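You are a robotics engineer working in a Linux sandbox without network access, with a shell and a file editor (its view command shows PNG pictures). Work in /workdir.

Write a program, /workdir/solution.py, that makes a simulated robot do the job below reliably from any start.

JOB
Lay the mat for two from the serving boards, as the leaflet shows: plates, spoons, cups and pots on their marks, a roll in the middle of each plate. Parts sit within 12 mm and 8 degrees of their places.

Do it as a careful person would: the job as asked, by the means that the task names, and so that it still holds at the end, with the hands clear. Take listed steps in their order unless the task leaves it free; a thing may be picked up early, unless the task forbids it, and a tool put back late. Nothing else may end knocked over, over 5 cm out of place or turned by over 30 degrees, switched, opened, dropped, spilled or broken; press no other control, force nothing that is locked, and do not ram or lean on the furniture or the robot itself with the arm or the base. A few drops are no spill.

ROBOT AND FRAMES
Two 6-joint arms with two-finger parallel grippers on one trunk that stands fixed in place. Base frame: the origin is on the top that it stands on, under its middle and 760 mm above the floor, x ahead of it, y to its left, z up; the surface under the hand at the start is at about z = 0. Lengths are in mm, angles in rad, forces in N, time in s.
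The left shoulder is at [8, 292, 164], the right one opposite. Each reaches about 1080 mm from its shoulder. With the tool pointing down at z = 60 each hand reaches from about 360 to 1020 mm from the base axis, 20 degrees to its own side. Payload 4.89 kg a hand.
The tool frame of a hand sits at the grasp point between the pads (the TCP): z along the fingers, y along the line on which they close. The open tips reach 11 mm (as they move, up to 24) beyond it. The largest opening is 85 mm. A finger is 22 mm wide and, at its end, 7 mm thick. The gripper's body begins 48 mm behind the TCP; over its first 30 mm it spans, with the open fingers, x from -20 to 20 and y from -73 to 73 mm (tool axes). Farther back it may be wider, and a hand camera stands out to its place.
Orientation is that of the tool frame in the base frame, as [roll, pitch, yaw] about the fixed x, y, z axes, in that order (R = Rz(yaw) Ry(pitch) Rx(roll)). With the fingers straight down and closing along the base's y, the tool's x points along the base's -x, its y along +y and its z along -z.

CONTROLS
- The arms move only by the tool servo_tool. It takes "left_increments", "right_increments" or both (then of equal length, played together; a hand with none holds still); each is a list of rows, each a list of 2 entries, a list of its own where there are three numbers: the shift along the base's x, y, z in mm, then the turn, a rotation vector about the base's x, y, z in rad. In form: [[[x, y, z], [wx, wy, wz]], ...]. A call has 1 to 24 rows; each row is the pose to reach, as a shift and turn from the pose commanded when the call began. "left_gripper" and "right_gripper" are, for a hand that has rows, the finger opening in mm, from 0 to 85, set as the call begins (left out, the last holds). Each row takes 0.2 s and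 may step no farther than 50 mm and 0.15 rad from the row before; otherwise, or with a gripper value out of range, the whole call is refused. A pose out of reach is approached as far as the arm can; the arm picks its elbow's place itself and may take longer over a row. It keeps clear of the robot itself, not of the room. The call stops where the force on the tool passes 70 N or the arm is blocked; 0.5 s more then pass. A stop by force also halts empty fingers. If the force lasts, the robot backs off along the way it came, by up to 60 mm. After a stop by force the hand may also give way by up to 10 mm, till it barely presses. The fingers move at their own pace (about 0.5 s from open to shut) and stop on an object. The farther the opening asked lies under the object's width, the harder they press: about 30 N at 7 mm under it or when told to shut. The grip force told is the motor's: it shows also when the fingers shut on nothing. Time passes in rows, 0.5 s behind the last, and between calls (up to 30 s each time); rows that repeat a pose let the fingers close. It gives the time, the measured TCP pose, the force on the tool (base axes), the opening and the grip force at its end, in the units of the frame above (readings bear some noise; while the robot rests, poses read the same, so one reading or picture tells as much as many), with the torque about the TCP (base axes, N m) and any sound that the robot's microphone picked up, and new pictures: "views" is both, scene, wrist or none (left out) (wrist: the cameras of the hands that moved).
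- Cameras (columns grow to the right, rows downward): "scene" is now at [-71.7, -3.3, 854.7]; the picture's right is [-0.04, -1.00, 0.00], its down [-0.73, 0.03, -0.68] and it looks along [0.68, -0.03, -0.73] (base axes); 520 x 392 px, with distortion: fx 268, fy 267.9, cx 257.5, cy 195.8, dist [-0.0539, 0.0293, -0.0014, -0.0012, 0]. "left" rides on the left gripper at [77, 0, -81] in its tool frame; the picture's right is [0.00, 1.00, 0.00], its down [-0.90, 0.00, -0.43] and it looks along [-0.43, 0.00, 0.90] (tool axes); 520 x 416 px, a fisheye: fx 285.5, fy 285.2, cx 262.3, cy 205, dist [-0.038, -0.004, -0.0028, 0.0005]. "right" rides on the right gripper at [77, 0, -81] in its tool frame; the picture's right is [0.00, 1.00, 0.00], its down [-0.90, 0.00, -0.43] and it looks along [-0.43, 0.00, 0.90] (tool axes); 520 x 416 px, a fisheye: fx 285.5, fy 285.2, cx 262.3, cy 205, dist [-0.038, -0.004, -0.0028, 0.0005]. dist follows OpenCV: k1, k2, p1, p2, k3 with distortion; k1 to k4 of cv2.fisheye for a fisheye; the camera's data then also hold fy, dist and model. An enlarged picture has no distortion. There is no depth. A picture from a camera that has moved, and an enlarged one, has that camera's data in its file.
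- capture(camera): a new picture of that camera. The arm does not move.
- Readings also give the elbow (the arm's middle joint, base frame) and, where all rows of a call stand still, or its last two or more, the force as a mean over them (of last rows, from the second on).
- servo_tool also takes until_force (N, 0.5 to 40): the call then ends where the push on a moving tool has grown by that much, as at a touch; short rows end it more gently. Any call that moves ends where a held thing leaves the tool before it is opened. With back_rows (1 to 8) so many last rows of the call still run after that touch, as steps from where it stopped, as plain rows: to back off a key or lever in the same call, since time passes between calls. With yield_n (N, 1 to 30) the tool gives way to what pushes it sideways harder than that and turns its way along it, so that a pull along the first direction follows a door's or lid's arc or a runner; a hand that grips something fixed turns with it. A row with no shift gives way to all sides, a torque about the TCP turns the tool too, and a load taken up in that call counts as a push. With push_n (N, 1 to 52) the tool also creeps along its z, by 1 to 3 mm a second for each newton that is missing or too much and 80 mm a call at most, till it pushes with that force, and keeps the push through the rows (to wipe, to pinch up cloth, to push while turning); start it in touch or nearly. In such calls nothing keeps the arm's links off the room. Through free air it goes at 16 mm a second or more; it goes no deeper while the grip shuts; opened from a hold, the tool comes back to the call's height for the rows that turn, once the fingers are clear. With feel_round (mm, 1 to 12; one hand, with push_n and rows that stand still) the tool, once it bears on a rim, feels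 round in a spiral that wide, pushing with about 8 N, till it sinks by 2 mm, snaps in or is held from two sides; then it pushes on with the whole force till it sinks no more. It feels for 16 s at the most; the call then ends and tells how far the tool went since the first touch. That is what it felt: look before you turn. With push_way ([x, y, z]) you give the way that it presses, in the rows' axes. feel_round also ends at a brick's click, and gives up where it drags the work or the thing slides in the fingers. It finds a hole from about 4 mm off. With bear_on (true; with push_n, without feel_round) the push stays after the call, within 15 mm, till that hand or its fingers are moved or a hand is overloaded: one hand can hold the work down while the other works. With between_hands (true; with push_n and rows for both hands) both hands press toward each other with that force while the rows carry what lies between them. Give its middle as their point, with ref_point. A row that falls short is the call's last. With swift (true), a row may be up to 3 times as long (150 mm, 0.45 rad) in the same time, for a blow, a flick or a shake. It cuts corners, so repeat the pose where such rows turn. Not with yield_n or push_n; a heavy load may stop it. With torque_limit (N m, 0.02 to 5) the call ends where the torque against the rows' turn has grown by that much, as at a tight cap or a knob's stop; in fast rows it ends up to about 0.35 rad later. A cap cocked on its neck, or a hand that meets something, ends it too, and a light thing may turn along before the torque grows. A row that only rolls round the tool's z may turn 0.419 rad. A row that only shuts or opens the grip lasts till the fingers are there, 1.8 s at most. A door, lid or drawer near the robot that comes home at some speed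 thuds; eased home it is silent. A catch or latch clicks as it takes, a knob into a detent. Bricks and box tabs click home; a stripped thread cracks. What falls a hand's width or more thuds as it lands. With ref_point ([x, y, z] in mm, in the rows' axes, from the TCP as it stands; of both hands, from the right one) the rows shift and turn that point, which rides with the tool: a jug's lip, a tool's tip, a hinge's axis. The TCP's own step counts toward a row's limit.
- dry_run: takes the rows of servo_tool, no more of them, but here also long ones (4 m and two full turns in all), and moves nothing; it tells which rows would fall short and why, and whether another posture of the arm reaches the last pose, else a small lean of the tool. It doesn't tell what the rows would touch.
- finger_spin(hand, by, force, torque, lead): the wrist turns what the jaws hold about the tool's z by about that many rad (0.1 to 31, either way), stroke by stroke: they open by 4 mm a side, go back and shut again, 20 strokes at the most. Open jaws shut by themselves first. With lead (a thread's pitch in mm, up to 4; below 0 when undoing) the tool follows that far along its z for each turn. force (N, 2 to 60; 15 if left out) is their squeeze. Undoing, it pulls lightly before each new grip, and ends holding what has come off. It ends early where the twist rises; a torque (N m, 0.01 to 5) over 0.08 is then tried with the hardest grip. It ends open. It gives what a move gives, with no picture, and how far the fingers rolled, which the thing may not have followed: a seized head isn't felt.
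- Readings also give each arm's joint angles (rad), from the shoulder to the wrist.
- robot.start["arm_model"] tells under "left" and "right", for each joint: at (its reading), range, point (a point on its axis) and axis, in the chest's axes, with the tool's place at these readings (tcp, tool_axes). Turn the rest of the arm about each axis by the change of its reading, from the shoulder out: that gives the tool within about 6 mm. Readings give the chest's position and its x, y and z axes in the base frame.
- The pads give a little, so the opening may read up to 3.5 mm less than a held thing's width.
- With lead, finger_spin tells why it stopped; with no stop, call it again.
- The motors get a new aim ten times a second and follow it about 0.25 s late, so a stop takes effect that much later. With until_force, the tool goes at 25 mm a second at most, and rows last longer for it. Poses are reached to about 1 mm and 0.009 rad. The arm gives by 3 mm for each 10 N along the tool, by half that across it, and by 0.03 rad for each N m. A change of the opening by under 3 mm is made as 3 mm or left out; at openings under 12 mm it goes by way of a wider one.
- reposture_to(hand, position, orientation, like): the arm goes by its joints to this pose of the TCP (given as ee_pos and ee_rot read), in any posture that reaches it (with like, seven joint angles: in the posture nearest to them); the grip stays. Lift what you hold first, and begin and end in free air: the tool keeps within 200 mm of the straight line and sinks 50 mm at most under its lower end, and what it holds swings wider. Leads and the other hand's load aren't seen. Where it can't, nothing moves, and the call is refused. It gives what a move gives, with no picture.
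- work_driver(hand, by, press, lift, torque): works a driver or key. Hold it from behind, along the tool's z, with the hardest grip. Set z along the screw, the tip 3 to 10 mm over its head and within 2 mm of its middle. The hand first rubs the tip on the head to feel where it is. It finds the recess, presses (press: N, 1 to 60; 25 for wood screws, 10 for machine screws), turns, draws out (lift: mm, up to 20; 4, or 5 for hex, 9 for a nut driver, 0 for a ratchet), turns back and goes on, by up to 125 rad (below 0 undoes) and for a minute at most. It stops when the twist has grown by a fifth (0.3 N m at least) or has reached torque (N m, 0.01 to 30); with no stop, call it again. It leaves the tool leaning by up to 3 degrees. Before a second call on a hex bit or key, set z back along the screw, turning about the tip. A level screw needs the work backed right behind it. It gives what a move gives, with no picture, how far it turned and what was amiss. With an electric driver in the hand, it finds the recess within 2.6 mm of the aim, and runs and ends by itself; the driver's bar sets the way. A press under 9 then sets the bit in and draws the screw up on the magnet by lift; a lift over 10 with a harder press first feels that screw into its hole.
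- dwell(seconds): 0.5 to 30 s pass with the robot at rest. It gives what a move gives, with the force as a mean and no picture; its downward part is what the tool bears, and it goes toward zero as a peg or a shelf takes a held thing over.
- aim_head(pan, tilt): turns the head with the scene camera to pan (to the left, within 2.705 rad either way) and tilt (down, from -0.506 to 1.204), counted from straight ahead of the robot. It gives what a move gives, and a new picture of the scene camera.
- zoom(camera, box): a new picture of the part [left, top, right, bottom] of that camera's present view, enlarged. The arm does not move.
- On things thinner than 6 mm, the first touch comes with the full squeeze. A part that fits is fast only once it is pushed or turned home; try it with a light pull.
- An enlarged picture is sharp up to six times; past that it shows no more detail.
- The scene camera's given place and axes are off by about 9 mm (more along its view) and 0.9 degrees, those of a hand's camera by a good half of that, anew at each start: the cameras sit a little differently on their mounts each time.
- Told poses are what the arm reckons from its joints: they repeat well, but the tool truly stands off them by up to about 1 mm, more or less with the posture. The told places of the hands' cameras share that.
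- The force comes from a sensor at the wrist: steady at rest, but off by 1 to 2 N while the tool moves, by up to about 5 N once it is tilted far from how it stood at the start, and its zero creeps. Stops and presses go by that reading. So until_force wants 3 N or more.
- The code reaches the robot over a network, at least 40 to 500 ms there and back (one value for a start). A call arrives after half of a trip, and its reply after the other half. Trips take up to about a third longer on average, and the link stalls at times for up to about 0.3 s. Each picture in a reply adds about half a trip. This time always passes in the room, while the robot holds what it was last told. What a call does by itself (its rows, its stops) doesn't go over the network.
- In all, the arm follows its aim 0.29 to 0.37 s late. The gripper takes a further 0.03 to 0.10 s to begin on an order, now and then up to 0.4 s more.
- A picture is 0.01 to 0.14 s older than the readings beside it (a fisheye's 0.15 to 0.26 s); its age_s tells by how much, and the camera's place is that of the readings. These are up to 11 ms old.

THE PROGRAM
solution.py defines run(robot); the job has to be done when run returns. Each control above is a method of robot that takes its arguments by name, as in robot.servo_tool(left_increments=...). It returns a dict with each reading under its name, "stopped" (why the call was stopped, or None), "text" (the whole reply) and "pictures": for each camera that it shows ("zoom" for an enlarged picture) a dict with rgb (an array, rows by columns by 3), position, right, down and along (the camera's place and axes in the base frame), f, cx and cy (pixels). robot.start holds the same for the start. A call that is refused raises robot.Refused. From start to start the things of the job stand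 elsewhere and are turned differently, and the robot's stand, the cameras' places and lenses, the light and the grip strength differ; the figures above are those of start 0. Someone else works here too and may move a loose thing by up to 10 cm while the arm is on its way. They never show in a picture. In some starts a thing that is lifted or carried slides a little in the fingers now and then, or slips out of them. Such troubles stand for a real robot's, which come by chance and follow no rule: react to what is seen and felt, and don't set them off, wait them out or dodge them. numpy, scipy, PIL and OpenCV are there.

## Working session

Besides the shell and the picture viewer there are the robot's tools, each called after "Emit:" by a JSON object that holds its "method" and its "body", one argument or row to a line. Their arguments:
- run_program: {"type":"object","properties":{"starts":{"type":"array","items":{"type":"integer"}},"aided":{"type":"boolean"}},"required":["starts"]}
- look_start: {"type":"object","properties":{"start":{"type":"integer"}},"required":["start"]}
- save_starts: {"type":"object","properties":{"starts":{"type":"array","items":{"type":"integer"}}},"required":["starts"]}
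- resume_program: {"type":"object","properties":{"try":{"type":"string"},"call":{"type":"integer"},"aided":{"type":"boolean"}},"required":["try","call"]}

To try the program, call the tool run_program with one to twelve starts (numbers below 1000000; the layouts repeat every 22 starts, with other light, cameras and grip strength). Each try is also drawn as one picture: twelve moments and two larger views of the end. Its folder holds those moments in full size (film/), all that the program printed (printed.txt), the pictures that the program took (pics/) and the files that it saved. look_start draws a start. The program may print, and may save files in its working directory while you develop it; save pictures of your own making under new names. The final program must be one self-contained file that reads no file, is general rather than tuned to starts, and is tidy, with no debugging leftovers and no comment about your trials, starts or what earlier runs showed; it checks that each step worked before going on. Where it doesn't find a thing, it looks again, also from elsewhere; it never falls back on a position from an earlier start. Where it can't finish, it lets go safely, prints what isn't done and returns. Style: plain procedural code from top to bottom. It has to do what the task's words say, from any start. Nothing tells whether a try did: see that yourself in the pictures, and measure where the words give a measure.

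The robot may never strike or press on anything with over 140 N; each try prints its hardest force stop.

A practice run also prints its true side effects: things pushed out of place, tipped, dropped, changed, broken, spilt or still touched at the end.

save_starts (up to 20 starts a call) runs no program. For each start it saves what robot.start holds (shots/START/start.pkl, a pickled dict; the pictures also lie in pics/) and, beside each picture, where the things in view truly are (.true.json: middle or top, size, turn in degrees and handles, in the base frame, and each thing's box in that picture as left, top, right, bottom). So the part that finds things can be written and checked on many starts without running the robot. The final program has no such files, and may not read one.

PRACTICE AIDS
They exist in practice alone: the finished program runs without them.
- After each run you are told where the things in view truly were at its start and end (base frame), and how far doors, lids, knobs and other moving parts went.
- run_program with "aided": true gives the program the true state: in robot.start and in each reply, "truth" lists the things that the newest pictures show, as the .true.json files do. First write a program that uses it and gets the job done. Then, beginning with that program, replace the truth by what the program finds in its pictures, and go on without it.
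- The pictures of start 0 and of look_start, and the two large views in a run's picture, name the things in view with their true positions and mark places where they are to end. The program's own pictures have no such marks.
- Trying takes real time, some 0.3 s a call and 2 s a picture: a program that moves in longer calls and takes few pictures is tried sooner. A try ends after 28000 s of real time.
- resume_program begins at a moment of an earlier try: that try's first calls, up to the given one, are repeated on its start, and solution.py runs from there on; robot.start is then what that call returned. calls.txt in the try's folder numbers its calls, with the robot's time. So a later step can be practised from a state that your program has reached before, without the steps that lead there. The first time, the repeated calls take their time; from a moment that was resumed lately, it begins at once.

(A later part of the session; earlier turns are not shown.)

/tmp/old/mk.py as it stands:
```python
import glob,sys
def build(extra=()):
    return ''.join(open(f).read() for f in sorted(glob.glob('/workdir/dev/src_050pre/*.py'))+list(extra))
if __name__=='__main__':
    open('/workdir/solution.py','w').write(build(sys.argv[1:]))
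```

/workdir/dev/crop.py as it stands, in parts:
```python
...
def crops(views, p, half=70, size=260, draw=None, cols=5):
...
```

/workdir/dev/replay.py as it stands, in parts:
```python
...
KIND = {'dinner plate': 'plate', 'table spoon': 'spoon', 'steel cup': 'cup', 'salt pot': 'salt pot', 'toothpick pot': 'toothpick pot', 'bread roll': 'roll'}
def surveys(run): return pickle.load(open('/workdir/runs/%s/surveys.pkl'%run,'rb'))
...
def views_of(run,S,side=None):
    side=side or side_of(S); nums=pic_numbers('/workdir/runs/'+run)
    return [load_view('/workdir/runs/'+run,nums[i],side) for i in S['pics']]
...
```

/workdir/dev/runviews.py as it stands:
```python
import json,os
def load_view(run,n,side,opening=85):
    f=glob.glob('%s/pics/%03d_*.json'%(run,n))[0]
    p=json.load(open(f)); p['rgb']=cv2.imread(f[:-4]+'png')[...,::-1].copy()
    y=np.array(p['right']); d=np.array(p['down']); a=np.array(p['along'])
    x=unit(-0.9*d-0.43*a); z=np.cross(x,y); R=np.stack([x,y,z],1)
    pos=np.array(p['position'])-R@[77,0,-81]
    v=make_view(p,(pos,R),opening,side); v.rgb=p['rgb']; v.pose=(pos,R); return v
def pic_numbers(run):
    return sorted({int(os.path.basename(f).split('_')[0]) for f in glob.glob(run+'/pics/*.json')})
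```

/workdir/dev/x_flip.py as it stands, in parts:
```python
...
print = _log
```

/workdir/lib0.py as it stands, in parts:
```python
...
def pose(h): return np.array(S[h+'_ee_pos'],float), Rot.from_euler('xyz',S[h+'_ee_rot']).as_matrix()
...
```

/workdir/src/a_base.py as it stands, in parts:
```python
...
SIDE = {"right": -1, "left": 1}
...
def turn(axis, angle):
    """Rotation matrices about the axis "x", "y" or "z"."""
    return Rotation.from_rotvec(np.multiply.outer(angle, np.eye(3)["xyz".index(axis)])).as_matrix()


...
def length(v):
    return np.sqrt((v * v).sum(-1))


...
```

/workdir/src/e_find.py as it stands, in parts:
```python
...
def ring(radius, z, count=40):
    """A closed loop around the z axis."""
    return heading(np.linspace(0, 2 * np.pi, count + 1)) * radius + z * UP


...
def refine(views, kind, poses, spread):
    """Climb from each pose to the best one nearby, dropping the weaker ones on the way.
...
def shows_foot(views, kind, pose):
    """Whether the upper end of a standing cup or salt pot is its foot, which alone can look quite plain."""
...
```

```bash
cd /workdir && cat dev/log.py dev/x_flip.py dev/flipsum.py; ls dev; wc -l runs/058_start13/log.txt; python dev/flipsum.py '058_start13' | cut -c1-200 | tail -70
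```

```text
# ---- development logging
import pickle as _pk, time as _time
np.set_printoptions(precision=1, suppress=True, linewidth=200)
_LOG = open("log.txt", "w")
_TRUTH = {}
_KIND = {'dinner plate': 'plate', 'table spoon': 'spoon', 'steel cup': 'cup', 'salt pot': 'salt pot', 'toothpick pot': 'toothpick pot', 'bread roll': 'roll'}
_N = [0]
_SEEN = []
def _log(*a):
    _LOG.write(" ".join(["[%d]" % _N[0]] + [str(x) for x in a]) + "\n"); _LOG.flush()
class _Robot:
    def __init__(self, r):
        self.r = r; self.start = r.start; self.Refused = r.Refused
    def __getattr__(self, name):
        f = getattr(self.r, name)
        def g(**k):
            _N[0] += 1
            out = f(**k)
            if out.get("truth"):
                _SEEN.extend(out["truth"])
            if name == "servo_tool":
                h = "left" if "left_increments" in k else "right"
                if out["stopped"] or "until_force" in k or (h + "_gripper" in k and len(k[h + "_increments"]) == 4) or "sound" in out["text"].lower() or np.linalg.norm(out[h + "_force"]) > 4:
                    _log("    servo", h[0], len(k[h + "_increments"]), "uf", k.get("until_force"), "pos", np.array(out[h + "_ee_pos"]), "F", np.array(out[h + "_force"]), "w", out[h + "_width"], "ff", out[h + "_finger_force"], "|", (out["stopped"] or "")[:70], [l for l in out["text"].splitlines() if "sound" in l.lower()])
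            return out
        return g
_locate, _carry_out, _run, _set_fingers, _fit_print, _refine, _find, _holds = locate, carry_out, run, set_fingers, fit_print, refine, find, holds
_LAST = [None]
def refine(*a):
    r = _refine(*a); _LAST[0] = r if _LAST[0] is None or r.score > _LAST[0].score else _LAST[0]
    return r
_SC = {}
def find(views, kind, *a):
    _LAST[0] = None
    r = _find(views, kind, *a); _SC[kind] = r.score
    return r
def fit_print(*a):
    r = _fit_print(*a); _log("  print", r[0] * [1, 1, 1, 1000], r[1], "%.2f" % r[2]); return r
def locate(job, hand, views):
    t0 = _time.process_time()
    _locate(job, hand, views)
    side = job.sides[hand]; _T = list({(t["name"], tuple(t["centre"])): t for t in _SEEN}.values())
    _log("  locate", hand, "%.1fs" % (_time.process_time() - t0), "clock", job.readings["clock"], "board", side.board, "flask", len(side.flask))
    for key in MARKS:
        if key[0] != hand: continue
        if key not in job.parts:
            _log("     MISSING", key, _SC.get(key[1])); continue
        p, r = job.parts[key]
        T = [t for t in _SEEN if _KIND.get(t["name"]) == key[1] and t["centre"][0] > 450]
        T = [t for t in T if np.hypot(*(np.array(t["centre"]) - p)[:2]) < 60]
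        e = ""
        if T:
            t = T[-1]; e = "err %s yaw %.1f tilt %d" % (p - t["centre"], wrap(np.degrees(yaw_of(r[:, 0])) - t["yaw"], 360) if key[1] in ("spoon", "roll") else 0, t["tilt"])
        _log("     %-13s" % key[1], p, "yaw %.1f tilt %.0f sc %.2f" % (np.degrees(yaw_of(r[:, 0])), np.degrees(np.arccos(min(r[2, 2], 1))), _SC[key[1]] or 0), "ON" if on_mark(job, key) else "  ", e)
    _SEEN.clear()
    _SURVEYS.append(dict(hand=hand, pics=[v.number for v in views], side=dict(mat=side.mat, correction=side.correction, white=side.white, board=side.board), parts=dict(job.parts), truth=_T))
    _pk.dump(_SURVEYS, open("surveys.pkl", "wb"))
def carry_out(job, plan):
    t = compose(plan.start, plan.grip); u = compose(plan.goal, plan.grip)
    _log("MOVE", plan.key, "cost %.0f" % plan.cost, plan.start[0], "->", plan.goal[0], "tool", t[0], (t[1][:, 2] * 10), u[0], u[1][:, 2] * 10, "lift %.0f" % (plan.path[0][0, 2] - t[0][2]))
    try:
        _carry_out(job, plan)
    except Trouble as e:
        _log("TROUBLE", e); raise
_SURVEYS = []
_P = [0]
_take_view = take_view
def take_view(*a, **k):
    v = _take_view(*a, **k); _P[0] += 1; v.number = _P[0]; return v
_still = still_there
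def still_there(job, key):
    _LAST[0] = None
    r = _still(job, key); _log("    close look", r, _LAST[0].pose[0] - job.parts[key][0], "%.2f" % _LAST[0].score); return r
def holds(job, h):
    r = _holds(job, h)
    if not r: _log("    holds", r, job.readings[h + "_width"], job.readings[h + "_finger_force"], np.array(job.readings[h + "_force"]), np.array(job.readings[h + "_wrist_torque"]) * 100)
    return r
def run(robot):
    _run(_Robot(robot))


# ---- development: stand cups and the salt pot on their heads on purpose, then let the program put that right
_straightened = straightened
_FLIPPED = set()
def straightened(side, views, kind, pose):
    pos, rot = _straightened(side, views, kind, pose)
    key = id(side), kind
    if kind not in ("cup", "salt pot") or key in _FLIPPED:
        return pos, rot
    if is_upturned(kind, (pos, rot)):
        _FLIPPED.add(key); _log("FLIPPED", kind)
        return pos, rot
    return pos, rot @ turn("x", np.pi)
print = _log
import re,sys,glob
for d in sorted(glob.glob('/workdir/runs/%s'%sys.argv[1])):
    print('==',d); last={}; pend=None
    for l in open(d+'/log.txt'):
        m=re.match(r'\[(\d+)\] +locate (\w)',l)
        if m: hand=m.group(2)
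        m=re.match(r'\[\d+\] +(cup|salt pot|toothpick pot|roll) +\[(.*?)\] yaw \S+ tilt (\S+) sc (\S+) (ON)? *(?:err \[(.*?)\] yaw \S+ tilt (\d+))?',l)
        if m: last[hand,m.group(1)]='t%s/%s sc%s e%s'%(m.group(3),m.group(7),m.group(4),m.group(6) and int(sum(float(x)**2 for x in m.group(6).split())**.5))
        m=re.match(r"\[(\d+)\] MOVE \('(\w)\w*', '(.*?)'\) cost (\d+) \[(.*?)\] -> \[(.*?)\]",l)
        f=lambda s:','.join(str(int(float(x))) for x in s.split())
        if m and m.group(3) not in('plate','spoon'): print(m.group(1),m.group(2),m.group(3)[:4],last.get((m.group(2),m.group(3))),'c'+m.group(4),f(m.group(5)),'>',f(m.group(6)))
        elif re.search('FLIPPED|looking again|not done|is laid',l): print('   ',l.strip()[:70].replace('; looking again',''))
cal.pkl
common.py
crop.py
draw.py
ed.py
ends.py
ends4.pkl
ends5.pkl
flipsum.py
found.pkl
layouts.pkl
layouts.py
lg.sh
log.py
lying.pkl
lying2.pkl
mk.py
mkres.py
quick.py
replay.py
rolls.sh
rolltop.npy
runviews.py
sheet.py
simjob.py
slides.py
src_043
src_050pre
src_055pre
sum.sh
t_cal.py
t_chg.py
t_cov.py
t_cp.py
t_dbg.py
t_dim.py
t_drop.py
t_ends.py
t_ends2.py
t_ends3.py
t_ends4.py
t_ends5.py
t_find.py
t_knot.py
t_knot2.py
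t_l10.py
t_lie.py
t_lie2.py
t_loc.py
t_ly.py
t_ly2.py
t_ly3.py
t_marg.py
t_mem.py
t_miss.py
t_plan.py
t_rank.py
t_rec.py
t_roll.py
t_sep.py
t_seq.py
t_show.py
t_sp.py
t_state.py
t_true.py
t_v.py
t_why.py
truepose.pkl
x_all.py
x_arg.py
x_arg.txt
x_collect.py
x_drop.py
x_flip.py
x_lift.py
x_only.py
x_res.py
x_roll.py
x_slide.py
x_sq.py
706 runs/058_start13/log.txt
== /workdir/runs/058_start13
230 r cup t180/0 sc0.26 e0 c140 876,-366,43 > 854,-608,35
274 r cup t90/85 sc0.42 e0 c68 857,-610,32 > 830,-600,42
    [332] FLIPPED cup
    [384] the right cup is not to be seen
    [464] the right cup is not to be seen
    [544] the right cup is not to be seen
591 r cup t180/180 sc0.17 e0 c116 829,-601,44 > 722,-600,35
    [595] the cup is not where it was seen
642 l cup t180/0 sc0.25 e3 c126 895,282,43 > 702,341,35
    [646] the cup is not where it was seen
684 l cup t180/0 sc0.26 e3 c126 895,282,43 > 702,341,35
720 l cup t90/85 sc0.20 e1 c29 707,345,33 > 651,225,40
    [724] the cup is not where it was seen
762 l cup t90/85 sc0.22 e1 c29 707,345,33 > 651,225,40
    [797] FLIPPED cup
797 l cup t180/180 sc0.26 e5 c126 645,228,40 > 642,341,35
    [801] the cup is not where it was seen
839 l cup t180/180 sc0.23 e3 c126 647,225,40 > 642,341,35
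874 l cup t90/85 sc0.30 e3 c32 639,343,34 > 651,225,40
910 l toot t0/0 sc0.43 e2 c41 889,560,43 > 641,0,41
937 r salt t180/0 sc0.38 e1 c138 772,-373,46 > 734,-432,26
981 r cup t90/None sc0.17 eNone c86 737,-434,26 > 734,-524,42
    [1000] the fingers missed the cup
1047 r salt t90/90 sc0.50 e1 c43 734,-435,25 > 641,-316,41
    [1092] FLIPPED salt pot
1092 r salt t180/180 sc0.48 e1 c140 642,-316,41 > 638,-404,26
    [1096] the salt pot is not where it was seen
1143 r salt t180/180 sc0.52 e1 c125 642,-316,41 > 638,-404,26
    [1187] the right salt pot is out of reach
    [1234] the right salt pot is out of reach
1281 r roll t0/0 sc0.47 e1 c47 854,-479,29 > 786,-220,26
1326 l roll t0/0 sc0.49 e2 c45 867,423,28 > 784,81,26
    [1350] the left hand was held up on its way (stopped in row 6 (left ha
    [1388] the left roll is out of reach
    [1426] the left roll is out of reach
    [1464] the left roll is out of reach
    [1502] the left roll is out of reach
    [1573] not done: cup (right), salt pot (right), roll (left)
```

```bash
cd /workdir && grep -n "" runs/058_start13/log.txt | sed -n '520,640p' | cut -c1-190; cat runs/058_start13/printed.txt | tail -5
```

```text
520:[1124]      salt pot      [ 642.1 -316.2   41. ] yaw 0.0 tilt 180 sc 0.48    err [-0.9  0.8  0. ] yaw 0.0 tilt 180
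521:[1124]      roll          [ 854.5 -479.3   29.2] yaw -179.8 tilt 0 sc 0.47    err [-0.5  0.7  1.2] yaw 0.2 tilt 0
522:[1143]   print [760.1 -38.8   4.    0.5] [] 0.52
523:[1143]   locate right 23.8s clock 2935.6 board [ 724.1 -506.7    8.     0. ] flask 0
524:[1143]      plate         [ 787.3 -219.4   17.5] yaw 0.0 tilt 0 sc 0.54 ON err [-0.7  0.6 -0.5] yaw 0.0 tilt 0
525:[1143]      spoon         [797.4 -74.4  10.4] yaw 178.8 tilt 0 sc 0.46 ON err [ 0.4  1.6 -1.6] yaw -0.2 tilt 0
526:[1143]      cup           [ 829.6 -602.    44. ] yaw 0.0 tilt 180 sc 0.18    err [-0.4  0.   0. ] yaw 0.0 tilt 180
527:[1143]      salt pot      [ 642.2 -316.2   41. ] yaw 0.0 tilt 180 sc 0.52    err [-0.8  0.8  0. ] yaw 0.0 tilt 180
528:[1143]      roll          [ 854.6 -479.3   29.2] yaw -179.7 tilt 0 sc 0.48    err [-0.4  0.7  1.2] yaw 0.3 tilt 0
529:[1143] MOVE ('right', 'salt pot') cost 125 [ 642.2 -316.2   41. ] -> [ 638.1 -404.7   26. ] tool [ 634.2 -324.2   53.5] [ 6.1  6.1 -5. ] [ 646.9 -395.9   37.3] [-3.5 -3.5 -8.7] lift 25
530:[1144]     servo r 14 uf None pos [ 634.2 -323.8  140.3] F [ 0.7 -0.3  5.2] w 56.3 ff 0.1 |  []
531:[1145]     servo r 7 uf 3.5 pos [ 634.1 -323.9   98.5] F [ 0.7 -0.6  5.3] w 56.3 ff 0.0 |  []
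532:[1146]     close look True [9.2 6.1 0.2] 0.31
533:[1147]     servo r 13 uf 3.5 pos [ 634.1 -324.1   53.4] F [ 0.3 -0.3  5.4] w 56.3 ff 0.0 |  []
534:[1148]     servo r 4 uf None pos [ 634.1 -324.    53.7] F [ 0.  -0.1  5.6] w 36.0 ff 22.9 |  []
535:[1149]     servo r 9 uf None pos [ 634.3 -324.2   63.2] F [ 0.7 -0.3  4.2] w 36.0 ff 22.1 |  []
536:[1150]     servo r 5 uf None pos [ 634.4 -324.7   78.6] F [ 0.3 -0.5  4.2] w 36.0 ff 22.8 |  []
537:[1152]     servo r 8 uf 3.5 pos [ 646.9 -395.5   38.3] F [ 0.8  0.1 -1. ] w 36.0 ff 22.7 | stopped in row 8 (right hand): the force on the tool changed by as muc []
538:[1153]     servo r 4 uf None pos [ 646.8 -395.5   38.3] F [ 0.2  0.  -1.6] w 48.1 ff 0.1 |  []
539:[1168]   print [760.2 -38.7   4.    0.8] [] 0.52
540:[1168]   locate right 16.8s clock 3009.8 board [ 724.1 -510.7    8.     0. ] flask 0
541:[1168]      plate         [ 787.6 -219.3   17.5] yaw 0.0 tilt 0 sc 0.54 ON err [-0.4  0.7 -0.5] yaw 0.0 tilt 0
542:[1168]      spoon         [797.6 -74.2  10.2] yaw 178.8 tilt 0 sc 0.48 ON err [ 0.6  1.8 -1.8] yaw -0.2 tilt 0
543:[1168]      cup           [ 630.8 -398.2   28.2] yaw 46.9 tilt 90 sc 0.25    
544:[1168]      salt pot      [ 908.8 -405.3   23.2] yaw -89.0 tilt 90 sc 0.18    
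545:[1168]      roll          [ 854.7 -479.5   30.1] yaw 179.6 tilt 0 sc 0.48    err [-0.3  0.5  2.1] yaw -0.4 tilt 0
546:[1187]   print [760.1 -38.8   4.    0.6] [] 0.60
547:[1187]   locate right 38.8s clock 3060.1 board [ 724.1 -506.7    8.     0. ] flask 0
548:[1187]      plate         [ 787.5 -219.4   17.5] yaw 0.0 tilt 0 sc 0.53 ON err [-0.5  0.6 -0.5] yaw 0.0 tilt 0
549:[1187]      spoon         [797.6 -74.2   9.8] yaw 178.9 tilt 0 sc 0.46 ON err [ 0.6  1.8 -2.2] yaw -0.1 tilt 0
550:[1187]      cup           [ 631.2 -397.7   28.4] yaw 47.4 tilt 90 sc 0.21    
551:[1187]      salt pot      [ 477.  -572.2   14.9] yaw 82.8 tilt 90 sc 0.19    
552:[1187]      roll          [ 854.6 -479.5   29.7] yaw 179.6 tilt 0 sc 0.48    err [-0.4  0.5  1.7] yaw -0.4 tilt 0
553:[1187] the right salt pot is out of reach; looking again
554:[1215]   print [760.  -38.8   4.    0.5] [] 0.52
555:[1215]   locate right 28.8s clock 3134.3 board [ 724.1 -506.7    8.     0. ] flask 0
556:[1215]      plate         [ 787.3 -219.4   17.5] yaw 0.0 tilt 0 sc 0.54 ON err [-0.7  0.6 -0.5] yaw 0.0 tilt 0
557:[1215]      spoon         [797.2 -74.4  10.3] yaw 178.8 tilt 0 sc 0.45 ON err [ 0.2  1.6 -1.7] yaw -0.2 tilt 0
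558:[1215]      cup           [ 632.7 -400.    26.5] yaw 39.3 tilt 90 sc 0.21    
559:[1215]      MISSING ('right', 'salt pot') 0.14677497351439547
560:[1215]      roll          [ 854.5 -479.2   29.2] yaw -179.4 tilt 0 sc 0.48    err [-0.5  0.8  1.2] yaw 0.6 tilt 0
561:[1234]   print [760.  -38.8   4.    0.6] [] 0.58
562:[1234]   locate right 41.1s clock 3197.6 board [ 724.1 -506.7    8.     0. ] flask 0
563:[1234]      plate         [ 787.3 -219.4   17.5] yaw 0.0 tilt 0 sc 0.53 ON err [-0.7  0.6 -0.5] yaw 0.0 tilt 0
564:[1234]      spoon         [797.1 -74.5  10.5] yaw 178.9 tilt 0 sc 0.44 ON err [ 0.1  1.5 -1.5] yaw -0.1 tilt 0
565:[1234]      cup           [ 632.3 -400.2   26.5] yaw 38.7 tilt 90 sc 0.21    
566:[1234]      salt pot      [ 477.  -574.2   16.2] yaw 82.0 tilt 90 sc 0.30    
567:[1234]      roll          [ 854.5 -479.2   29.3] yaw -179.3 tilt 0 sc 0.48    err [-0.5  0.8  1.3] yaw 0.7 tilt 0
568:[1234] the right salt pot is out of reach; looking again
569:[1262]   print [760.1 -38.8   4.    0.4] [] 0.52
570:[1262]   locate right 26.5s clock 3271.7 board [ 724.1 -506.7    8.     0. ] flask 0
571:[1262]      plate         [ 787.4 -219.4   17.5] yaw 0.0 tilt 0 sc 0.53 ON err [-0.6  0.6 -0.5] yaw 0.0 tilt 0
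572:[1262]      spoon         [797.3 -74.3  10.1] yaw 178.9 tilt 0 sc 0.44 ON err [ 0.3  1.7 -1.9] yaw -0.1 tilt 0
573:[1262]      cup           [ 631.8 -400.    27.4] yaw 39.9 tilt 90 sc 0.22    
574:[1262]      MISSING ('right', 'salt pot') 0.14578868358716
575:[1262]      roll          [ 854.5 -479.2   29. ] yaw 179.4 tilt 0 sc 0.48    err [-0.5  0.8  1. ] yaw -0.6 tilt 0
576:[1281]   print [760.1 -38.8   4.    0.7] [] 0.57
577:[1281]   locate right 43.3s clock 3332.5 board [ 724.1 -506.7    8.     0. ] flask 0
578:[1281]      plate         [ 787.4 -219.3   17.5] yaw 0.0 tilt 0 sc 0.53 ON err [-0.6  0.7 -0.5] yaw 0.0 tilt 0
579:[1281]      spoon         [797.3 -74.3  10.1] yaw 178.8 tilt 0 sc 0.45 ON err [ 0.3  1.7 -1.9] yaw -0.2 tilt 0
580:[1281]      cup           [ 630.4 -399.    26. ] yaw 47.9 tilt 90 sc 0.23    
581:[1281]      salt pot      [ 475.8 -573.6   19.3] yaw 81.7 tilt 90 sc 0.21    
582:[1281]      roll          [ 854.6 -479.2   29. ] yaw 179.5 tilt 0 sc 0.47    err [-0.4  0.8  1. ] yaw -0.5 tilt 0
583:[1281] MOVE ('right', 'roll') cost 47 [ 854.6 -479.2   29. ] -> [ 786.6 -220.1   26.5] tool [ 854.6 -479.2   36. ] [  0.   0. -10.] [ 786.6 -220.1   33.5] [  0.   0. -10.] lift 70
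584:[1283]     servo r 10 uf 3.5 pos [ 854.8 -479.1   81.5] F [0.1 0.5 0.2] w 72.0 ff 0.0 |  []
585:[1284]     close look True [ 0.1  0.3 -0.1] 0.45
586:[1285]     servo r 13 uf 3.5 pos [ 854.7 -479.7   35.6] F [0.2 0.3 1. ] w 72.0 ff 0.1 |  []
587:[1286]     servo r 4 uf None pos [ 854.7 -479.6   35.6] F [0.5 0.2 0.6] w 61.6 ff 0.0 |  []
588:[1287]     servo r 4 uf None pos [ 854.9 -479.6   36.3] F [0.5 0.2 2.6] w 49.1 ff 2.2 |  []
589:[1291]     servo r 13 uf 3.5 pos [ 786.2 -220.3   33.5] F [-0.2  0.7  2.5] w 49.1 ff 1.8 |  []
590:[1292]     servo r 4 uf None pos [ 786.1 -220.4   33.1] F [0.4 0.2 0.7] w 61.9 ff 0.0 |  []
591:[1307]   print [760.2 -38.7   4.    0.2] [] 0.52
592:[1307]   locate right 16.3s clock 3416.8 board [ 724.1 -510.7    8.     0. ] flask 0
593:[1307]      plate         [ 787.5 -219.3   17.5] yaw 0.0 tilt 0 sc 0.54 ON err [-0.5  0.7 -0.5] yaw 0.0 tilt 0
594:[1307]      spoon         [797.5 -74.3  10.3] yaw 178.8 tilt 0 sc 0.48 ON err [ 0.5  1.7 -1.7] yaw -0.2 tilt 0
595:[1307]      cup           [ 632.4 -398.3   30.9] yaw 48.2 tilt 90 sc 0.23    
596:[1307]      salt pot      [ 908.7 -404.8   22.6] yaw -89.0 tilt 90 sc 0.18    
597:[1307]      roll          [ 785.1 -221.2   28.2] yaw 88.8 tilt 0 sc 0.57 ON err [-0.9  0.8  1.2] yaw -1.2 tilt 0
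598:[1326]   print [760.1 -38.8   4.    0.4] [] 0.60
599:[1326]   locate right 32.3s clock 3466.5 board [ 724.1 -506.7    8.     0. ] flask 0
600:[1326]      plate         [ 787.5 -219.4   17.5] yaw 0.0 tilt 0 sc 0.51 ON err [-0.5  0.6 -0.5] yaw 0.0 tilt 0
601:[1326]      spoon         [797.5 -74.2   9.7] yaw 179.0 tilt 0 sc 0.47 ON err [ 0.5  1.8 -2.3] yaw -0.0 tilt 0
602:[1326]      cup           [ 634.6 -396.9   33.1] yaw -137.0 tilt 90 sc 0.18    
603:[1326]      salt pot      [ 476.2 -575.8   18.1] yaw 81.5 tilt 90 sc 0.20    
604:[1326]      roll          [ 785.1 -221.4   28.2] yaw 89.3 tilt 0 sc 0.55 ON err [-0.9  0.6  1.2] yaw -0.7 tilt 0
605:[1326] MOVE ('left', 'roll') cost 45 [867.6 423.6  28.4] -> [784.9  81.   26.5] tool [867.6 423.6  35.4] [  0.   0. -10.] [784.9  81.   33.5] [  0.   0. -10.] lift 70
606:[1328]     servo l 10 uf 3.5 pos [868.  423.9  80.4] F [1.1 0.5 0.2] w 72.4 ff 0.1 |  []
607:[1329]     close look True [ 0.5 -0.1  0.2] 0.39
608:[1330]     servo l 13 uf 3.5 pos [868.1 423.4  35.3] F [1.  0.6 0.2] w 72.4 ff 0.1 |  []
609:[1331]     servo l 4 uf None pos [868.1 423.4  35.3] F [ 1.2  0.6 -0.2] w 62.5 ff 0.1 |  []
610:[1332]     servo l 4 uf None pos [867.9 423.3  35.1] F [1.4 0.3 0.1] w 50.4 ff 2.4 | stopped in row 4 (left hand): the held thing left the tool; the comman []
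611:[1333]     servo l 4 uf None pos [867.9 423.3  34.9] F [ 1.4  0.1 -0.1] w 48.4 ff 2.1 |  []
612:[1336]     servo l 19 uf None pos [846.6 338.3 106. ] F [1.  0.2 0. ] w 46.8 ff 0.2 | stopped in row 6 (left hand): the held thing left the tool; the comman []
613:[1342]     holds False 46.8 0.1 [1.3 0.3 0. ] [ 6. 18. -3.]
614:[1348]     holds False 46.8 0.0 [1.2 0.  0. ] [11. 17. -3.]
615:[1349]     servo l 4 uf None pos [846.6 338.1 106. ] F [0.9 0.4 0. ] w 61.9 ff 0.1 |  []
616:[1350] TROUBLE the left hand was held up on its way (stopped in row 6 (left hand): the held thing left the tool; the commanded pose is now the measured one)
617:[1350] the left hand was held up on its way (stopped in row 6 (left hand): the held thing left the tool; the commanded pose is now the measured one); looking again
618:[1378]   print [760.1 -38.7   4.    1. ] [] 0.44
619:[1378]   locate left 12.5s clock 3579.9 board [740.1 431.    8.    0. ] flask 1980
620:[1378]      plate         [784.   82.6  17.5] yaw -90.0 tilt 0 sc 0.59 ON err [-1.   1.6 -0.5] yaw 0.0 tilt 0
621:[1378]      spoon         [797.9 226.4  11.8] yaw -179.4 tilt 0 sc 0.43 ON err [-0.1  1.4 -0.2] yaw 0.6 tilt 0
622:[1378]      cup           [653.5 220.9  39. ] yaw -80.1 tilt 0 sc 0.38 ON err [-0.5 -0.1 -1. ] yaw 0.0 tilt 0
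623:[1378]      toothpick pot [638.1  -2.5  43.8] yaw -4.6 tilt 7 sc 0.40 ON err [-1.9 -2.5  2.8] yaw 0.0 tilt 0
624:[1378]      roll          [869.  453.3  33.4] yaw -161.6 tilt 74 sc 0.45    err [-1.   3.3 -0.6] yaw -3.6 tilt 63
625:[1388]   print [760.1 -38.8   4.    0.8] [] 0.47
626:[1388]   locate left 2.8s clock 3610.4 board [740.1 431.    8.    0. ] flask 1980
627:[1388]      plate         [784.1  82.6  17.5] yaw -90.0 tilt 0 sc 0.59 ON err [-0.9  1.6 -0.5] yaw 0.0 tilt 0
628:[1388]      spoon         [797.9 226.9  11.6] yaw -179.8 tilt 0 sc 0.43 ON err [-0.1  1.9 -0.4] yaw 0.2 tilt 0
629:[1388]      cup           [653.6 220.9  39. ] yaw -79.8 tilt 0 sc 0.37 ON err [-0.4 -0.1 -1. ] yaw 0.0 tilt 0
630:[1388]      toothpick pot [638.5  -2.5  43.5] yaw -8.8 tilt 7 sc 0.40 ON err [-1.5 -2.5  2.5] yaw 0.0 tilt 0
631:[1388]      roll          [869.8 453.9  31.2] yaw -167.6 tilt 88 sc 0.45    err [-0.2  3.9 -2.8] yaw -9.6 tilt 63
632:[1388] the left roll is out of reach; looking again
633:[1416]   print [760.  -38.7   4.    0.6] [] 0.44
634:[1416]   locate left 1.9s clock 3659.8 board [740.1 431.    8.    0. ] flask 1980
635:[1416]      plate         [783.9  82.5  17.5] yaw -90.0 tilt 0 sc 0.60 ON err [-1.1  1.5 -0.5] yaw 0.0 tilt 0
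636:[1416]      spoon         [797.9 226.8  11.7] yaw -179.8 tilt 0 sc 0.42 ON err [-0.1  1.8 -0.3] yaw 0.2 tilt 0
637:[1416]      cup           [653.7 221.   38.9] yaw -84.0 tilt 0 sc 0.37 ON err [-0.3 -0.  -1.1] yaw 0.0 tilt 0
638:[1416]      toothpick pot [638.9  -2.5  43.7] yaw -15.0 tilt 6 sc 0.41 ON err [-1.1 -2.5  2.7] yaw 0.0 tilt 0
639:[1416]      roll          [869.7 453.7  31.3] yaw -168.5 tilt 88 sc 0.44    err [-0.3  3.7 -2.7] yaw -10.5 tilt 63
640:[1426]   print [760.  -38.8   4.    0.5] [] 0.47
solution.py:1530: RuntimeWarning: invalid value encountered in arccos
  _log("     %-13s" % key[1], p, "yaw %.1f tilt %.0f sc %.2f" % (np.degrees(yaw_of(r[:, 0])), np.degrees(np.arccos(min(r[2, 2], 1))), _SC[key[1]] or 0), "ON" if on_mark(job, key) else "  ", e)
```

```bash
cd /workdir && cat dev/replay.py dev/crop.py dev/t_why.py dev/t_rec.py; ls runs/058_start13
```

```text
# offline access to the surveys of a logged run
import sys,glob,pickle,time,resource
sys.path.insert(0,'/workdir/dev')
from mk import build
exec(build())
exec(open('/workdir/dev/runviews.py').read())
np.set_printoptions(precision=1,suppress=True,linewidth=200)
KIND = {'dinner plate': 'plate', 'table spoon': 'spoon', 'steel cup': 'cup', 'salt pot': 'salt pot', 'toothpick pot': 'toothpick pot', 'bread roll': 'roll'}
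def surveys(run): return pickle.load(open('/workdir/runs/%s/surveys.pkl'%run,'rb'))
def side_of(S):
    d=S['side']; return SimpleNamespace(leaflet=leaflet_skin(d['mat']),flask=np.zeros((0,3)),failed=[],surveyed=0,**d)
def views_of(run,S,side=None):
    side=side or side_of(S); nums=pic_numbers('/workdir/runs/'+run)
    return [load_view('/workdir/runs/'+run,nums[i],side) for i in S['pics']]
def area_for(S):
    return area_of(side_of(S),(-320,-SIDE[S['hand']]*150),(180,SIDE[S['hand']]*800))
def rss(): return resource.getrusage(resource.RUSAGE_SELF).ru_maxrss//1024
# crops around a 3D point in the views of a survey:  crop.py RUN survey x y z [half_mm]
import sys
exec(open('/workdir/dev/replay.py').read())
def crops(views, p, half=70, size=260, draw=None, cols=5):
    ims=[]
    for v in views:
        c=project(v,np.array(p,float)); d=(np.array(p)-v.place)@v.axes[2]
        if d<50 or not (0<c[0]<v.rgb.shape[1] and 0<c[1]<v.rgb.shape[0]): continue
        s=size/2/(half*v.focal[0]/d)
        M=np.array([[s,0,size/2-s*c[0]],[0,s,size/2-s*c[1]]])
        im=cv2.warpAffine(v.rgb[...,::-1],M,(size,size),flags=cv2.INTER_CUBIC)
        for kind,pose,col in draw or []:
            pts=outline(kind,pose,v)[0]; px=project(v,placed(pose,pts))@M[:,:2].T+M[:,2]
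            for q in px: cv2.circle(im,(int(q[0]),int(q[1])),1,col,-1)
        ims.append(im)
    if not ims: return np.zeros((size,size*cols,3),np.uint8)
    while len(ims)%cols: ims.append(ims[0]*0)
    return np.vstack([np.hstack(ims[i:i+cols]) for i in range(0,len(ims),cols)])
if __name__=='__main__':
    run=sys.argv[1]; S=surveys(run)[int(sys.argv[2])]; views=views_of(run,S)
    cv2.imwrite('/workdir/v/crop.png',crops(views,[float(a) for a in sys.argv[3:6]],float(sys.argv[6]) if len(sys.argv)>6 else 70))
import sys
_t=open('/workdir/dev/t_rec.py').read(); exec(_t[:_t.rindex('if __name__')])
s,h,kind=sys.argv[1:4]
k=[k for k in TP if k[0][9:]==s and k[2]==kind and surveys(k[0])[k[1]]['hand']==h][0]
job,key=job_for(k); trees=obstacles(job,h,key); pose=job.parts[key]; print(pose[0],pose[1]*10,way_out(job,key))
starts=stances(kind,pose); ends=stances(kind,mark_pose(job,key))
sr,er=own_room(job,key,trees,starts,False),own_room(job,key,trees,ends,True); print(sr.T,er.T[0])
rows=[]
for g in grips(job.sides[h],kind,pose,True):
    tool=compose(starts,g); hover,entry=approach(kind,tool); path=chain(tool,entry,hover)
    c,r=arm_balls(h,path,g.fingers.wide); G=gaps(trees,c,r).min(1)
    take,_=rate_stops(job,key,trees,starts,sr,g,False); leave,_=rate_stops(job,key,trees,ends,er,g,True)
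    rows.append((G.min(),'pos %s z %s w%d c%.0f gap %.1f %s reach %s head %.1f take %.0f leave %.0f'%(g.pos,tool[1][0][:,2],g.fingers.wide,g.cost,G.min(),list(trees)[G.argmin()],within_reach(h,path).all(),headroom(job.sides[h],c,r).min(),take.min(),leave.min())))
print(len(rows))
for _,l in sorted(rows,key=lambda r:-r[0])[:int(sys.argv[4]) if len(sys.argv)>4 else 14]: print(l)
# can the planner recover each dropped part (true pose), with the other parts where they would be at that stage?
import sys
src=open('/workdir/dev/t_drop.py').read().split("if __name__")[0]; exec(src)
TP=pickle.load(open('/workdir/dev/truepose.pkl','rb'))
def job_for(k):
    run,i,kind=k; SS=surveys(run); hand=SS[i]['hand']; key=(hand,kind)
    job=SimpleNamespace(parts={},laid=set(),tries=dict.fromkeys(MARKS,0),sides={S['hand']:side_of(S) for S in SS[:2]})
    first={**SS[0]['parts'],**SS[1]['parts']}; order=list(MARKS)
    pose=TP[k]
    if kind!='roll': pose=straightened(job.sides[hand],[],kind,pose)
    job.parts[key]=pose; mine=cKDTree(placed(pose,skin(kind,4)))
    for o in order:
        if o==key: continue
        p=mark_pose(job,o) if order.index(o)<order.index(key) else first.get(o)
        if o[1]=='plate': p=([np.array(t['centre']) for t in SS[i]['truth'] if t['name']=='dinner plate' and length((np.array(t['centre'])-p[0])[:2])<30]+[p[0]])[0]*[1,1,0]+17.5*UP,p[1]
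        if p is not None and (o[1]=='plate' or mine.query(placed(p,skin(o[1],4)))[0].min()>3): job.parts[o]=p
    job.tries={o:3*(order.index(o)<order.index(key)) for o in MARKS}
    return job,key
def work2(k):
    job,key=job_for(k); t0=time.process_time(); p=job.parts[key]
    s='%-7s %-5s %-8s %s tilt %3.0f:'%(k[0][9:],key[0],key[1][:8],(p[0]-[0,job.sides[key[0]].mat[1]+40,0]).astype(int),np.degrees(np.arccos(min(1,p[1][2,2]))))
    for n in range(6):
        if on_mark(job,key): break
        plan=next_move(job,key)
        if plan is None: s+=' NOPLAN'; break
        job.parts[plan.key]=plan.goal
        if plan.key[1] in ("spoon","roll") and 0<plan.goal[1][2,2]<0.9:
            s+=" TURN%.0f z%s>%s"%(np.degrees(np.arccos(plan.goal[1][2,2])),compose(plan.start,plan.grip)[1][:,2],compose(plan.goal,plan.grip)[1][:,2]); job.parts[plan.key]=(np.r_[plan.goal[0][:2],8+PARTS[plan.key[1]].size[2]],turn("z",yaw_of(plan.goal[1][:,0])))
        s+=' %s%s(%.0f)'%('' if plan.key==key else plan.key[1]+'-','mark' if on_mark(job,plan.key) else 'lie' if is_lying(plan.key[1],plan.goal) else 'park',plan.cost); s+="" if plan.grip.fingers is FINGERS[plan.key[1]] and n else "[w%d c%.0f]"%(plan.grip.fingers.wide,plan.grip.cost)
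    return on_mark(job,key),s+' %.0fs'%(time.process_time()-t0)
if __name__=='__main__':
    ks=sorted([k for k in TP if k[2] in sys.argv[1].split(',') and (TP[k][1][2,2]<-0.5 or not os.environ.get("U"))],key=lambda k:k[2])
    with Pool(2) as p: res=p.map(work2,ks,1)
    for ok,s in res:
        if not ok or not os.environ.get('Q'): print('   ' if ok else 'BAD',s)
    print(sum(not ok for ok,_ in res),'bad of',len(res))
calls.txt
film
film.png
log.txt
pics
printed.txt
solution.py
surveys.pkl
```

```bash
cd /workdir && python - <<'E'
import pickle
S=pickle.load(open('runs/058_start13/surveys.pkl','rb'))
print(len(S))
for i,s in list(enumerate(S))[-12:]:
    print(i,s['hand'],len(s['pics']),[ (t['centre'],t['tilt'],t['yaw'],t.get('size')) for t in s['truth'] if t['name']=='bread roll'][:2], s['parts'].get(('left','roll'),[0,0])[1].round(2).tolist() if ('left','roll') in s['parts'] else None)
E
cat dev/mk.py; OMP_NUM_THREADS=1 python dev/crop.py 058_start13 -3 870 450 30 60
```

```text
75
63 left 14 [([786.0, -222.0, 27.0], 0, 90.0, [71.0, 54.0, 41.0]), ([869.0, 422.0, 28.0], 0, -177.0, [71.0, 54.0, 41.0])] [[-0.95, 0.16, -0.28], [-0.31, -0.24, 0.92], [0.08, 0.96, 0.27]]
64 left 19 [([786.0, -222.0, 27.0], 0, 90.0, [71.0, 54.0, 41.0]), ([870.0, 450.0, 34.0], 63, -158.0, [71.0, 54.0, 41.0])] [[-0.96, 0.17, -0.21], [-0.21, 0.0, 0.98], [0.17, 0.98, 0.03]]
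65 left 14 [([786.0, -222.0, 27.0], 0, 90.0, [71.0, 54.0, 41.0]), ([870.0, 450.0, 34.0], 63, -158.0, [71.0, 54.0, 41.0])] [[-0.96, 0.18, -0.19], [-0.2, 0.0, 0.98], [0.17, 0.98, 0.03]]
66 left 19 [([786.0, -222.0, 27.0], 0, 90.0, [71.0, 54.0, 41.0]), ([870.0, 450.0, 34.0], 63, -158.0, [71.0, 54.0, 41.0])] [[-0.95, 0.2, -0.22], [-0.22, 0.01, 0.98], [0.2, 0.98, 0.03]]
67 left 14 [([786.0, -222.0, 27.0], 0, 90.0, [71.0, 54.0, 41.0]), ([870.0, 450.0, 34.0], 63, -158.0, [71.0, 54.0, 41.0])] [[-0.96, 0.18, -0.21], [-0.21, 0.0, 0.98], [0.17, 0.98, 0.04]]
68 left 19 [([786.0, -222.0, 27.0], 0, 90.0, [71.0, 54.0, 41.0]), ([870.0, 450.0, 34.0], 63, -158.0, [71.0, 54.0, 41.0])] [[-0.95, 0.2, -0.23], [-0.23, 0.02, 0.97], [0.2, 0.98, 0.03]]
69 left 14 [([786.0, -222.0, 27.0], 0, 90.0, [71.0, 54.0, 41.0]), ([870.0, 450.0, 34.0], 63, -158.0, [71.0, 54.0, 41.0])] [[-0.97, 0.17, -0.19], [-0.19, 0.0, 0.98], [0.16, 0.99, 0.03]]
70 left 19 [([786.0, -222.0, 27.0], 0, 90.0, [71.0, 54.0, 41.0]), ([870.0, 450.0, 34.0], 63, -158.0, [71.0, 54.0, 41.0])] [[-0.96, 0.17, -0.2], [-0.2, 0.01, 0.98], [0.17, 0.99, 0.03]]
71 left 14 [([786.0, -222.0, 27.0], 0, 90.0, [71.0, 54.0, 41.0]), ([870.0, 450.0, 34.0], 63, -158.0, [71.0, 54.0, 41.0])] [[-0.96, 0.19, -0.19], [-0.19, 0.02, 0.98], [0.19, 0.98, 0.02]]
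72 left 19 [([786.0, -222.0, 27.0], 0, 90.0, [71.0, 54.0, 41.0]), ([870.0, 450.0, 34.0], 63, -158.0, [71.0, 54.0, 41.0])] [[-0.96, 0.17, -0.21], [-0.21, 0.0, 0.98], [0.16, 0.99, 0.03]]
73 right 7 [([786.0, -222.0, 27.0], 0, 90.0, [71.0, 54.0, 41.0]), ([870.0, 450.0, 34.0], 63, -158.0, [71.0, 54.0, 41.0])] [[-0.96, 0.17, -0.21], [-0.21, 0.0, 0.98], [0.16, 0.99, 0.03]]
74 right 16 [([786.0, -222.0, 27.0], 0, 90.0, [71.0, 54.0, 41.0]), ([870.0, 450.0, 34.0], 63, -158.0, [71.0, 54.0, 41.0])] [[-0.96, 0.17, -0.21], [-0.21, 0.0, 0.98], [0.16, 0.99, 0.03]]
import glob,sys
def build(extra=()):
    return ''.join(open(f).read() for f in sorted(glob.glob('/workdir/src/*.py'))+list(extra))
if __name__=='__main__':
    open('/workdir/solution.py','w').write(build(sys.argv[1:]))
```

View /workdir/v/crop.png

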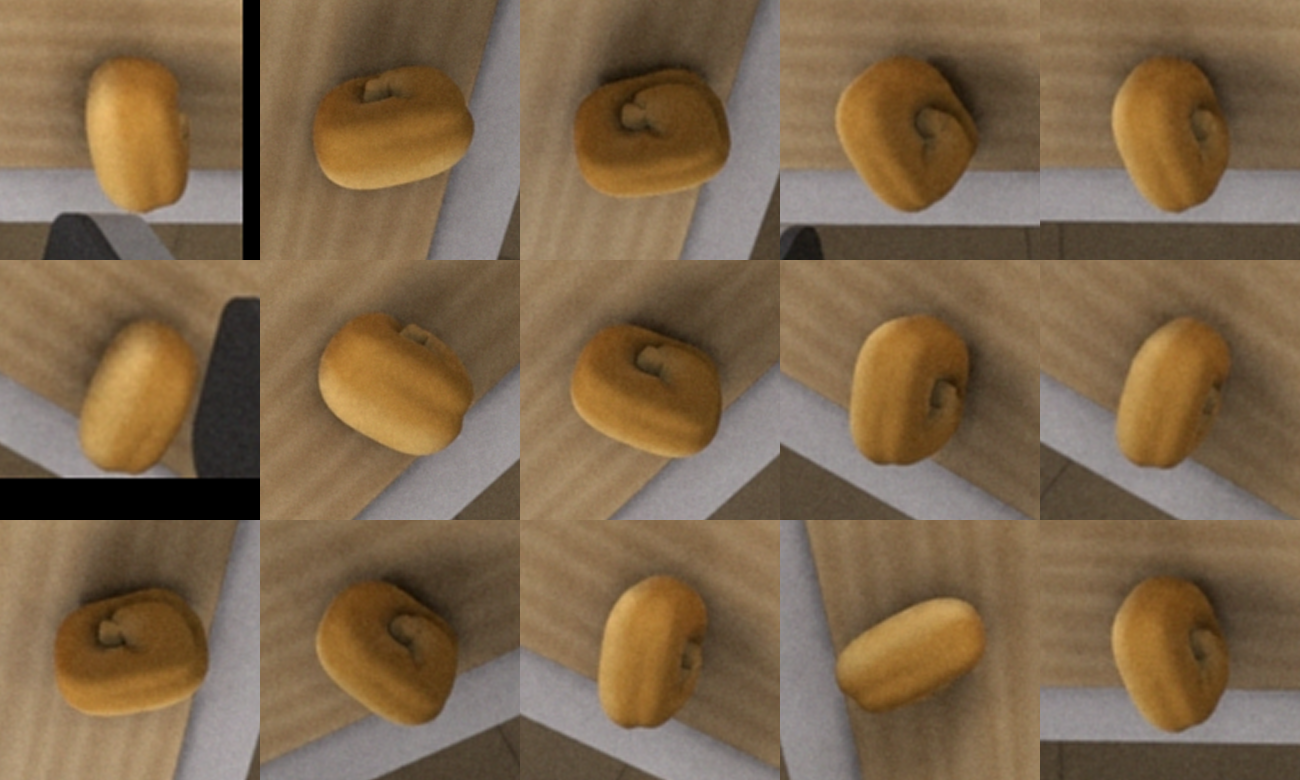

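```bash
cd /workdir && cat > dev/t_inv.py <<'E'
import sys
exec(open('/workdir/dev/crop.py').read().split("if __name__")[0])
from multiprocessing import Pool
def cases():
    out=[]
    for run in ('058_start5','058_start8','058_start13','058_start19','056_start98'):
        seen=set()
        for i,S in enumerate(surveys(run)):
            for t in S['truth']:
                if t['name'] in('steel cup','salt pot') and t['tilt']>170 and t['centre'][0]>450 and SIDE[S['hand']]*(t['centre'][1]-S['side']['mat'][1])>-60 and len(S['pics'])>=7:
                    k=(t['name'],tuple(np.round(np.array(t['centre'])/10)),len(S['pics'])>7)
                    if k not in seen: seen.add(k); out.append((run,i,KIND[t['name']],np.array(t['centre'])))
    return out
def work(c):
    run,i,kind,p=c; S=surveys(run)[i]; views=views_of(run,S); s='%s %d %s %s n%d:'%(run,i,kind,p,len(views))
    for name,rot in (('up',np.eye(3)),('flip',turn('x',np.pi))):
        f=refine(views,kind,[(p+d,rot) for d in ring(3,0,4)],(2,2,3,.05,.05,.04))
        s+=' %s %.2f e%.0f foot %d'%(name,f.score,length(f.pose[0]-p),shows_foot(views,kind,(f.pose[0],np.eye(3))))
    return s
if __name__=='__main__':
    C=cases()
    with Pool(2) as p: print('\n'.join(p.map(work,C,1)))
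    ims=[]
    for run,i,kind,p in [c for c in C if c[2]=='cup'][::2][:5]:
        S=surveys(run)[i]; ims.append(crops(views_of(run,S),p,60,220,cols=6)[:220])
    cv2.imwrite('/workdir/v/crop.png',np.vstack(ims))
E
OMP_NUM_THREADS=1 timeout 500 python dev/t_inv.py
```

```text
058_start5 18 cup [ 627. -407.   69.] n7: up 0.17 e27 foot 1 flip 0.16 e22 foot 1
058_start5 18 cup [ 627. -408.   45.] n7: up 0.18 e4 foot 1 flip 0.16 e3 foot 1
058_start5 19 cup [ 627. -408.   44.] n16: up 0.15 e8 foot 1 flip 0.16 e2 foot 1
058_start5 42 cup [652. 224.  66.] n7: up 0.34 e25 foot 0 flip 0.29 e31 foot 0
058_start5 42 cup [653. 224.  42.] n7: up 0.35 e4 foot 0 flip 0.16 e6 foot 0
058_start5 43 cup [653. 224.  40.] n12: up 0.21 e5 foot 1 flip 0.16 e5 foot 1
058_start5 46 cup [651. 227.  40.] n7: up 0.06 e9 foot 0 flip 0.04 e8 foot 0
058_start5 46 cup [650. 227.  50.] n7: up 0.06 e4 foot 0 flip 0.04 e6 foot 0
058_start5 46 cup [651. 227.  65.] n7: up 0.06 e20 foot 0 flip 0.08 e22 foot 0
058_start8 24 cup [ 650. -176.  108.] n7: up 0.09 e20 foot 0 flip 0.26 e10 foot 0
058_start8 24 cup [ 653. -177.   41.] n7: up 0.34 e8 foot 0 flip 0.18 e6 foot 0
058_start8 25 cup [ 653. -178.   40.] n16: up 0.20 e8 foot 1 flip 0.23 e2 foot 1
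058_start8 26 cup [ 653. -180.   50.] n7: up 0.06 e6 foot 0 flip 0.03 e12 foot 0
058_start8 56 salt pot [ 639. -424.   41.] n7: up 0.42 e5 foot 1 flip 0.17 e5 foot 1
058_start8 57 salt pot [ 639. -424.   41.] n12: up 0.49 e5 foot 1 flip 0.23 e5 foot 1
058_start8 60 salt pot [ 638. -423.   51.] n7: up 0.10 e13 foot 0 flip 0.06 e13 foot 0
058_start8 60 salt pot [ 638. -423.   66.] n7: up 0.06 e22 foot 0 flip 0.07 e25 foot 0
058_start13 14 cup [ 830. -602.   68.] n7: up 0.16 e26 foot 1 flip 0.16 e21 foot 1
058_start13 14 cup [ 830. -601.   45.] n7: up 0.16 e6 foot 1 flip 0.16 e2 foot 1
058_start13 15 cup [ 830. -602.   44.] n16: up 0.15 e5 foot 1 flip 0.12 e2 foot 1
058_start13 38 cup [650. 223.  85.] n7: up 0.15 e19 foot 0 flip 0.29 e13 foot 0
058_start13 38 cup [651. 225.  41.] n7: up 0.28 e3 foot 0 flip 0.14 e9 foot 0
058_start13 38 cup [651. 226.  40.] n7: up 0.28 e3 foot 0 flip 0.14 e9 foot 0
058_start13 39 cup [651. 226.  40.] n12: up 0.22 e7 foot 0 flip 0.13 e8 foot 1
058_start13 42 cup [649. 227.  50.] n7: up 0.06 e8 foot 0 flip 0.03 e6 foot 0
058_start13 42 cup [649. 227.  65.] n7: up 0.03 e8 foot 0 flip 0.03 e18 foot 0
058_start13 51 salt pot [ 642. -316.  149.] n7: up 0.18 e12 foot 0 flip 0.22 e18 foot 0
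058_start13 51 salt pot [ 642. -317.   41.] n7: up 0.44 e5 foot 1 flip 0.19 e2 foot 1
058_start13 52 salt pot [ 643. -317.   41.] n16: up 0.48 e6 foot 1 flip 0.21 e5 foot 1
058_start13 55 salt pot [ 642. -316.   50.] n7: up 0.08 e13 foot 0 flip 0.05 e8 foot 0
058_start13 55 salt pot [ 642. -316.   66.] n7: up 0.04 e6 foot 0 flip 0.05 e10 foot 0
058_start19 22 cup [653. -75. 107.] n7: up 0.11 e16 foot 0 flip 0.31 e10 foot 0
058_start19 22 cup [653. -76.  43.] n7: up 0.33 e10 foot 0 flip 0.18 e5 foot 0
058_start19 23 cup [653. -77.  40.] n16: up 0.17 e8 foot 1 flip 0.21 e2 foot 1
058_start19 24 cup [652. -79.  50.] n7: up 0.07 e7 foot 0 flip 0.03 e6 foot 0
058_start19 38 cup [652. 223.  87.] n7: up 0.15 e7 foot 0 flip 0.25 e10 foot 0
058_start19 38 cup [652. 224.  41.] n7: up 0.29 e5 foot 0 flip 0.15 e7 foot 0
058_start19 39 cup [652. 225.  40.] n12: up 0.23 e6 foot 1 flip 0.15 e7 foot 1
058_start19 42 cup [651. 225.  50.] n7: up 0.06 e8 foot 0 flip 0.02 e11 foot 0
058_start19 42 cup [650. 225.  66.] n7: up 0.03 e11 foot 0 flip 0.07 e22 foot 0
058_start19 51 salt pot [ 641. -317.   82.] n7: up 0.16 e5 foot 1 flip 0.18 e10 foot 1
058_start19 51 salt pot [ 642. -318.   41.] n7: up 0.25 e6 foot 1 flip 0.18 e2 foot 1
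058_start19 52 salt pot [ 642. -318.   41.] n12: up 0.26 e6 foot 1 flip 0.21 e5 foot 1
```

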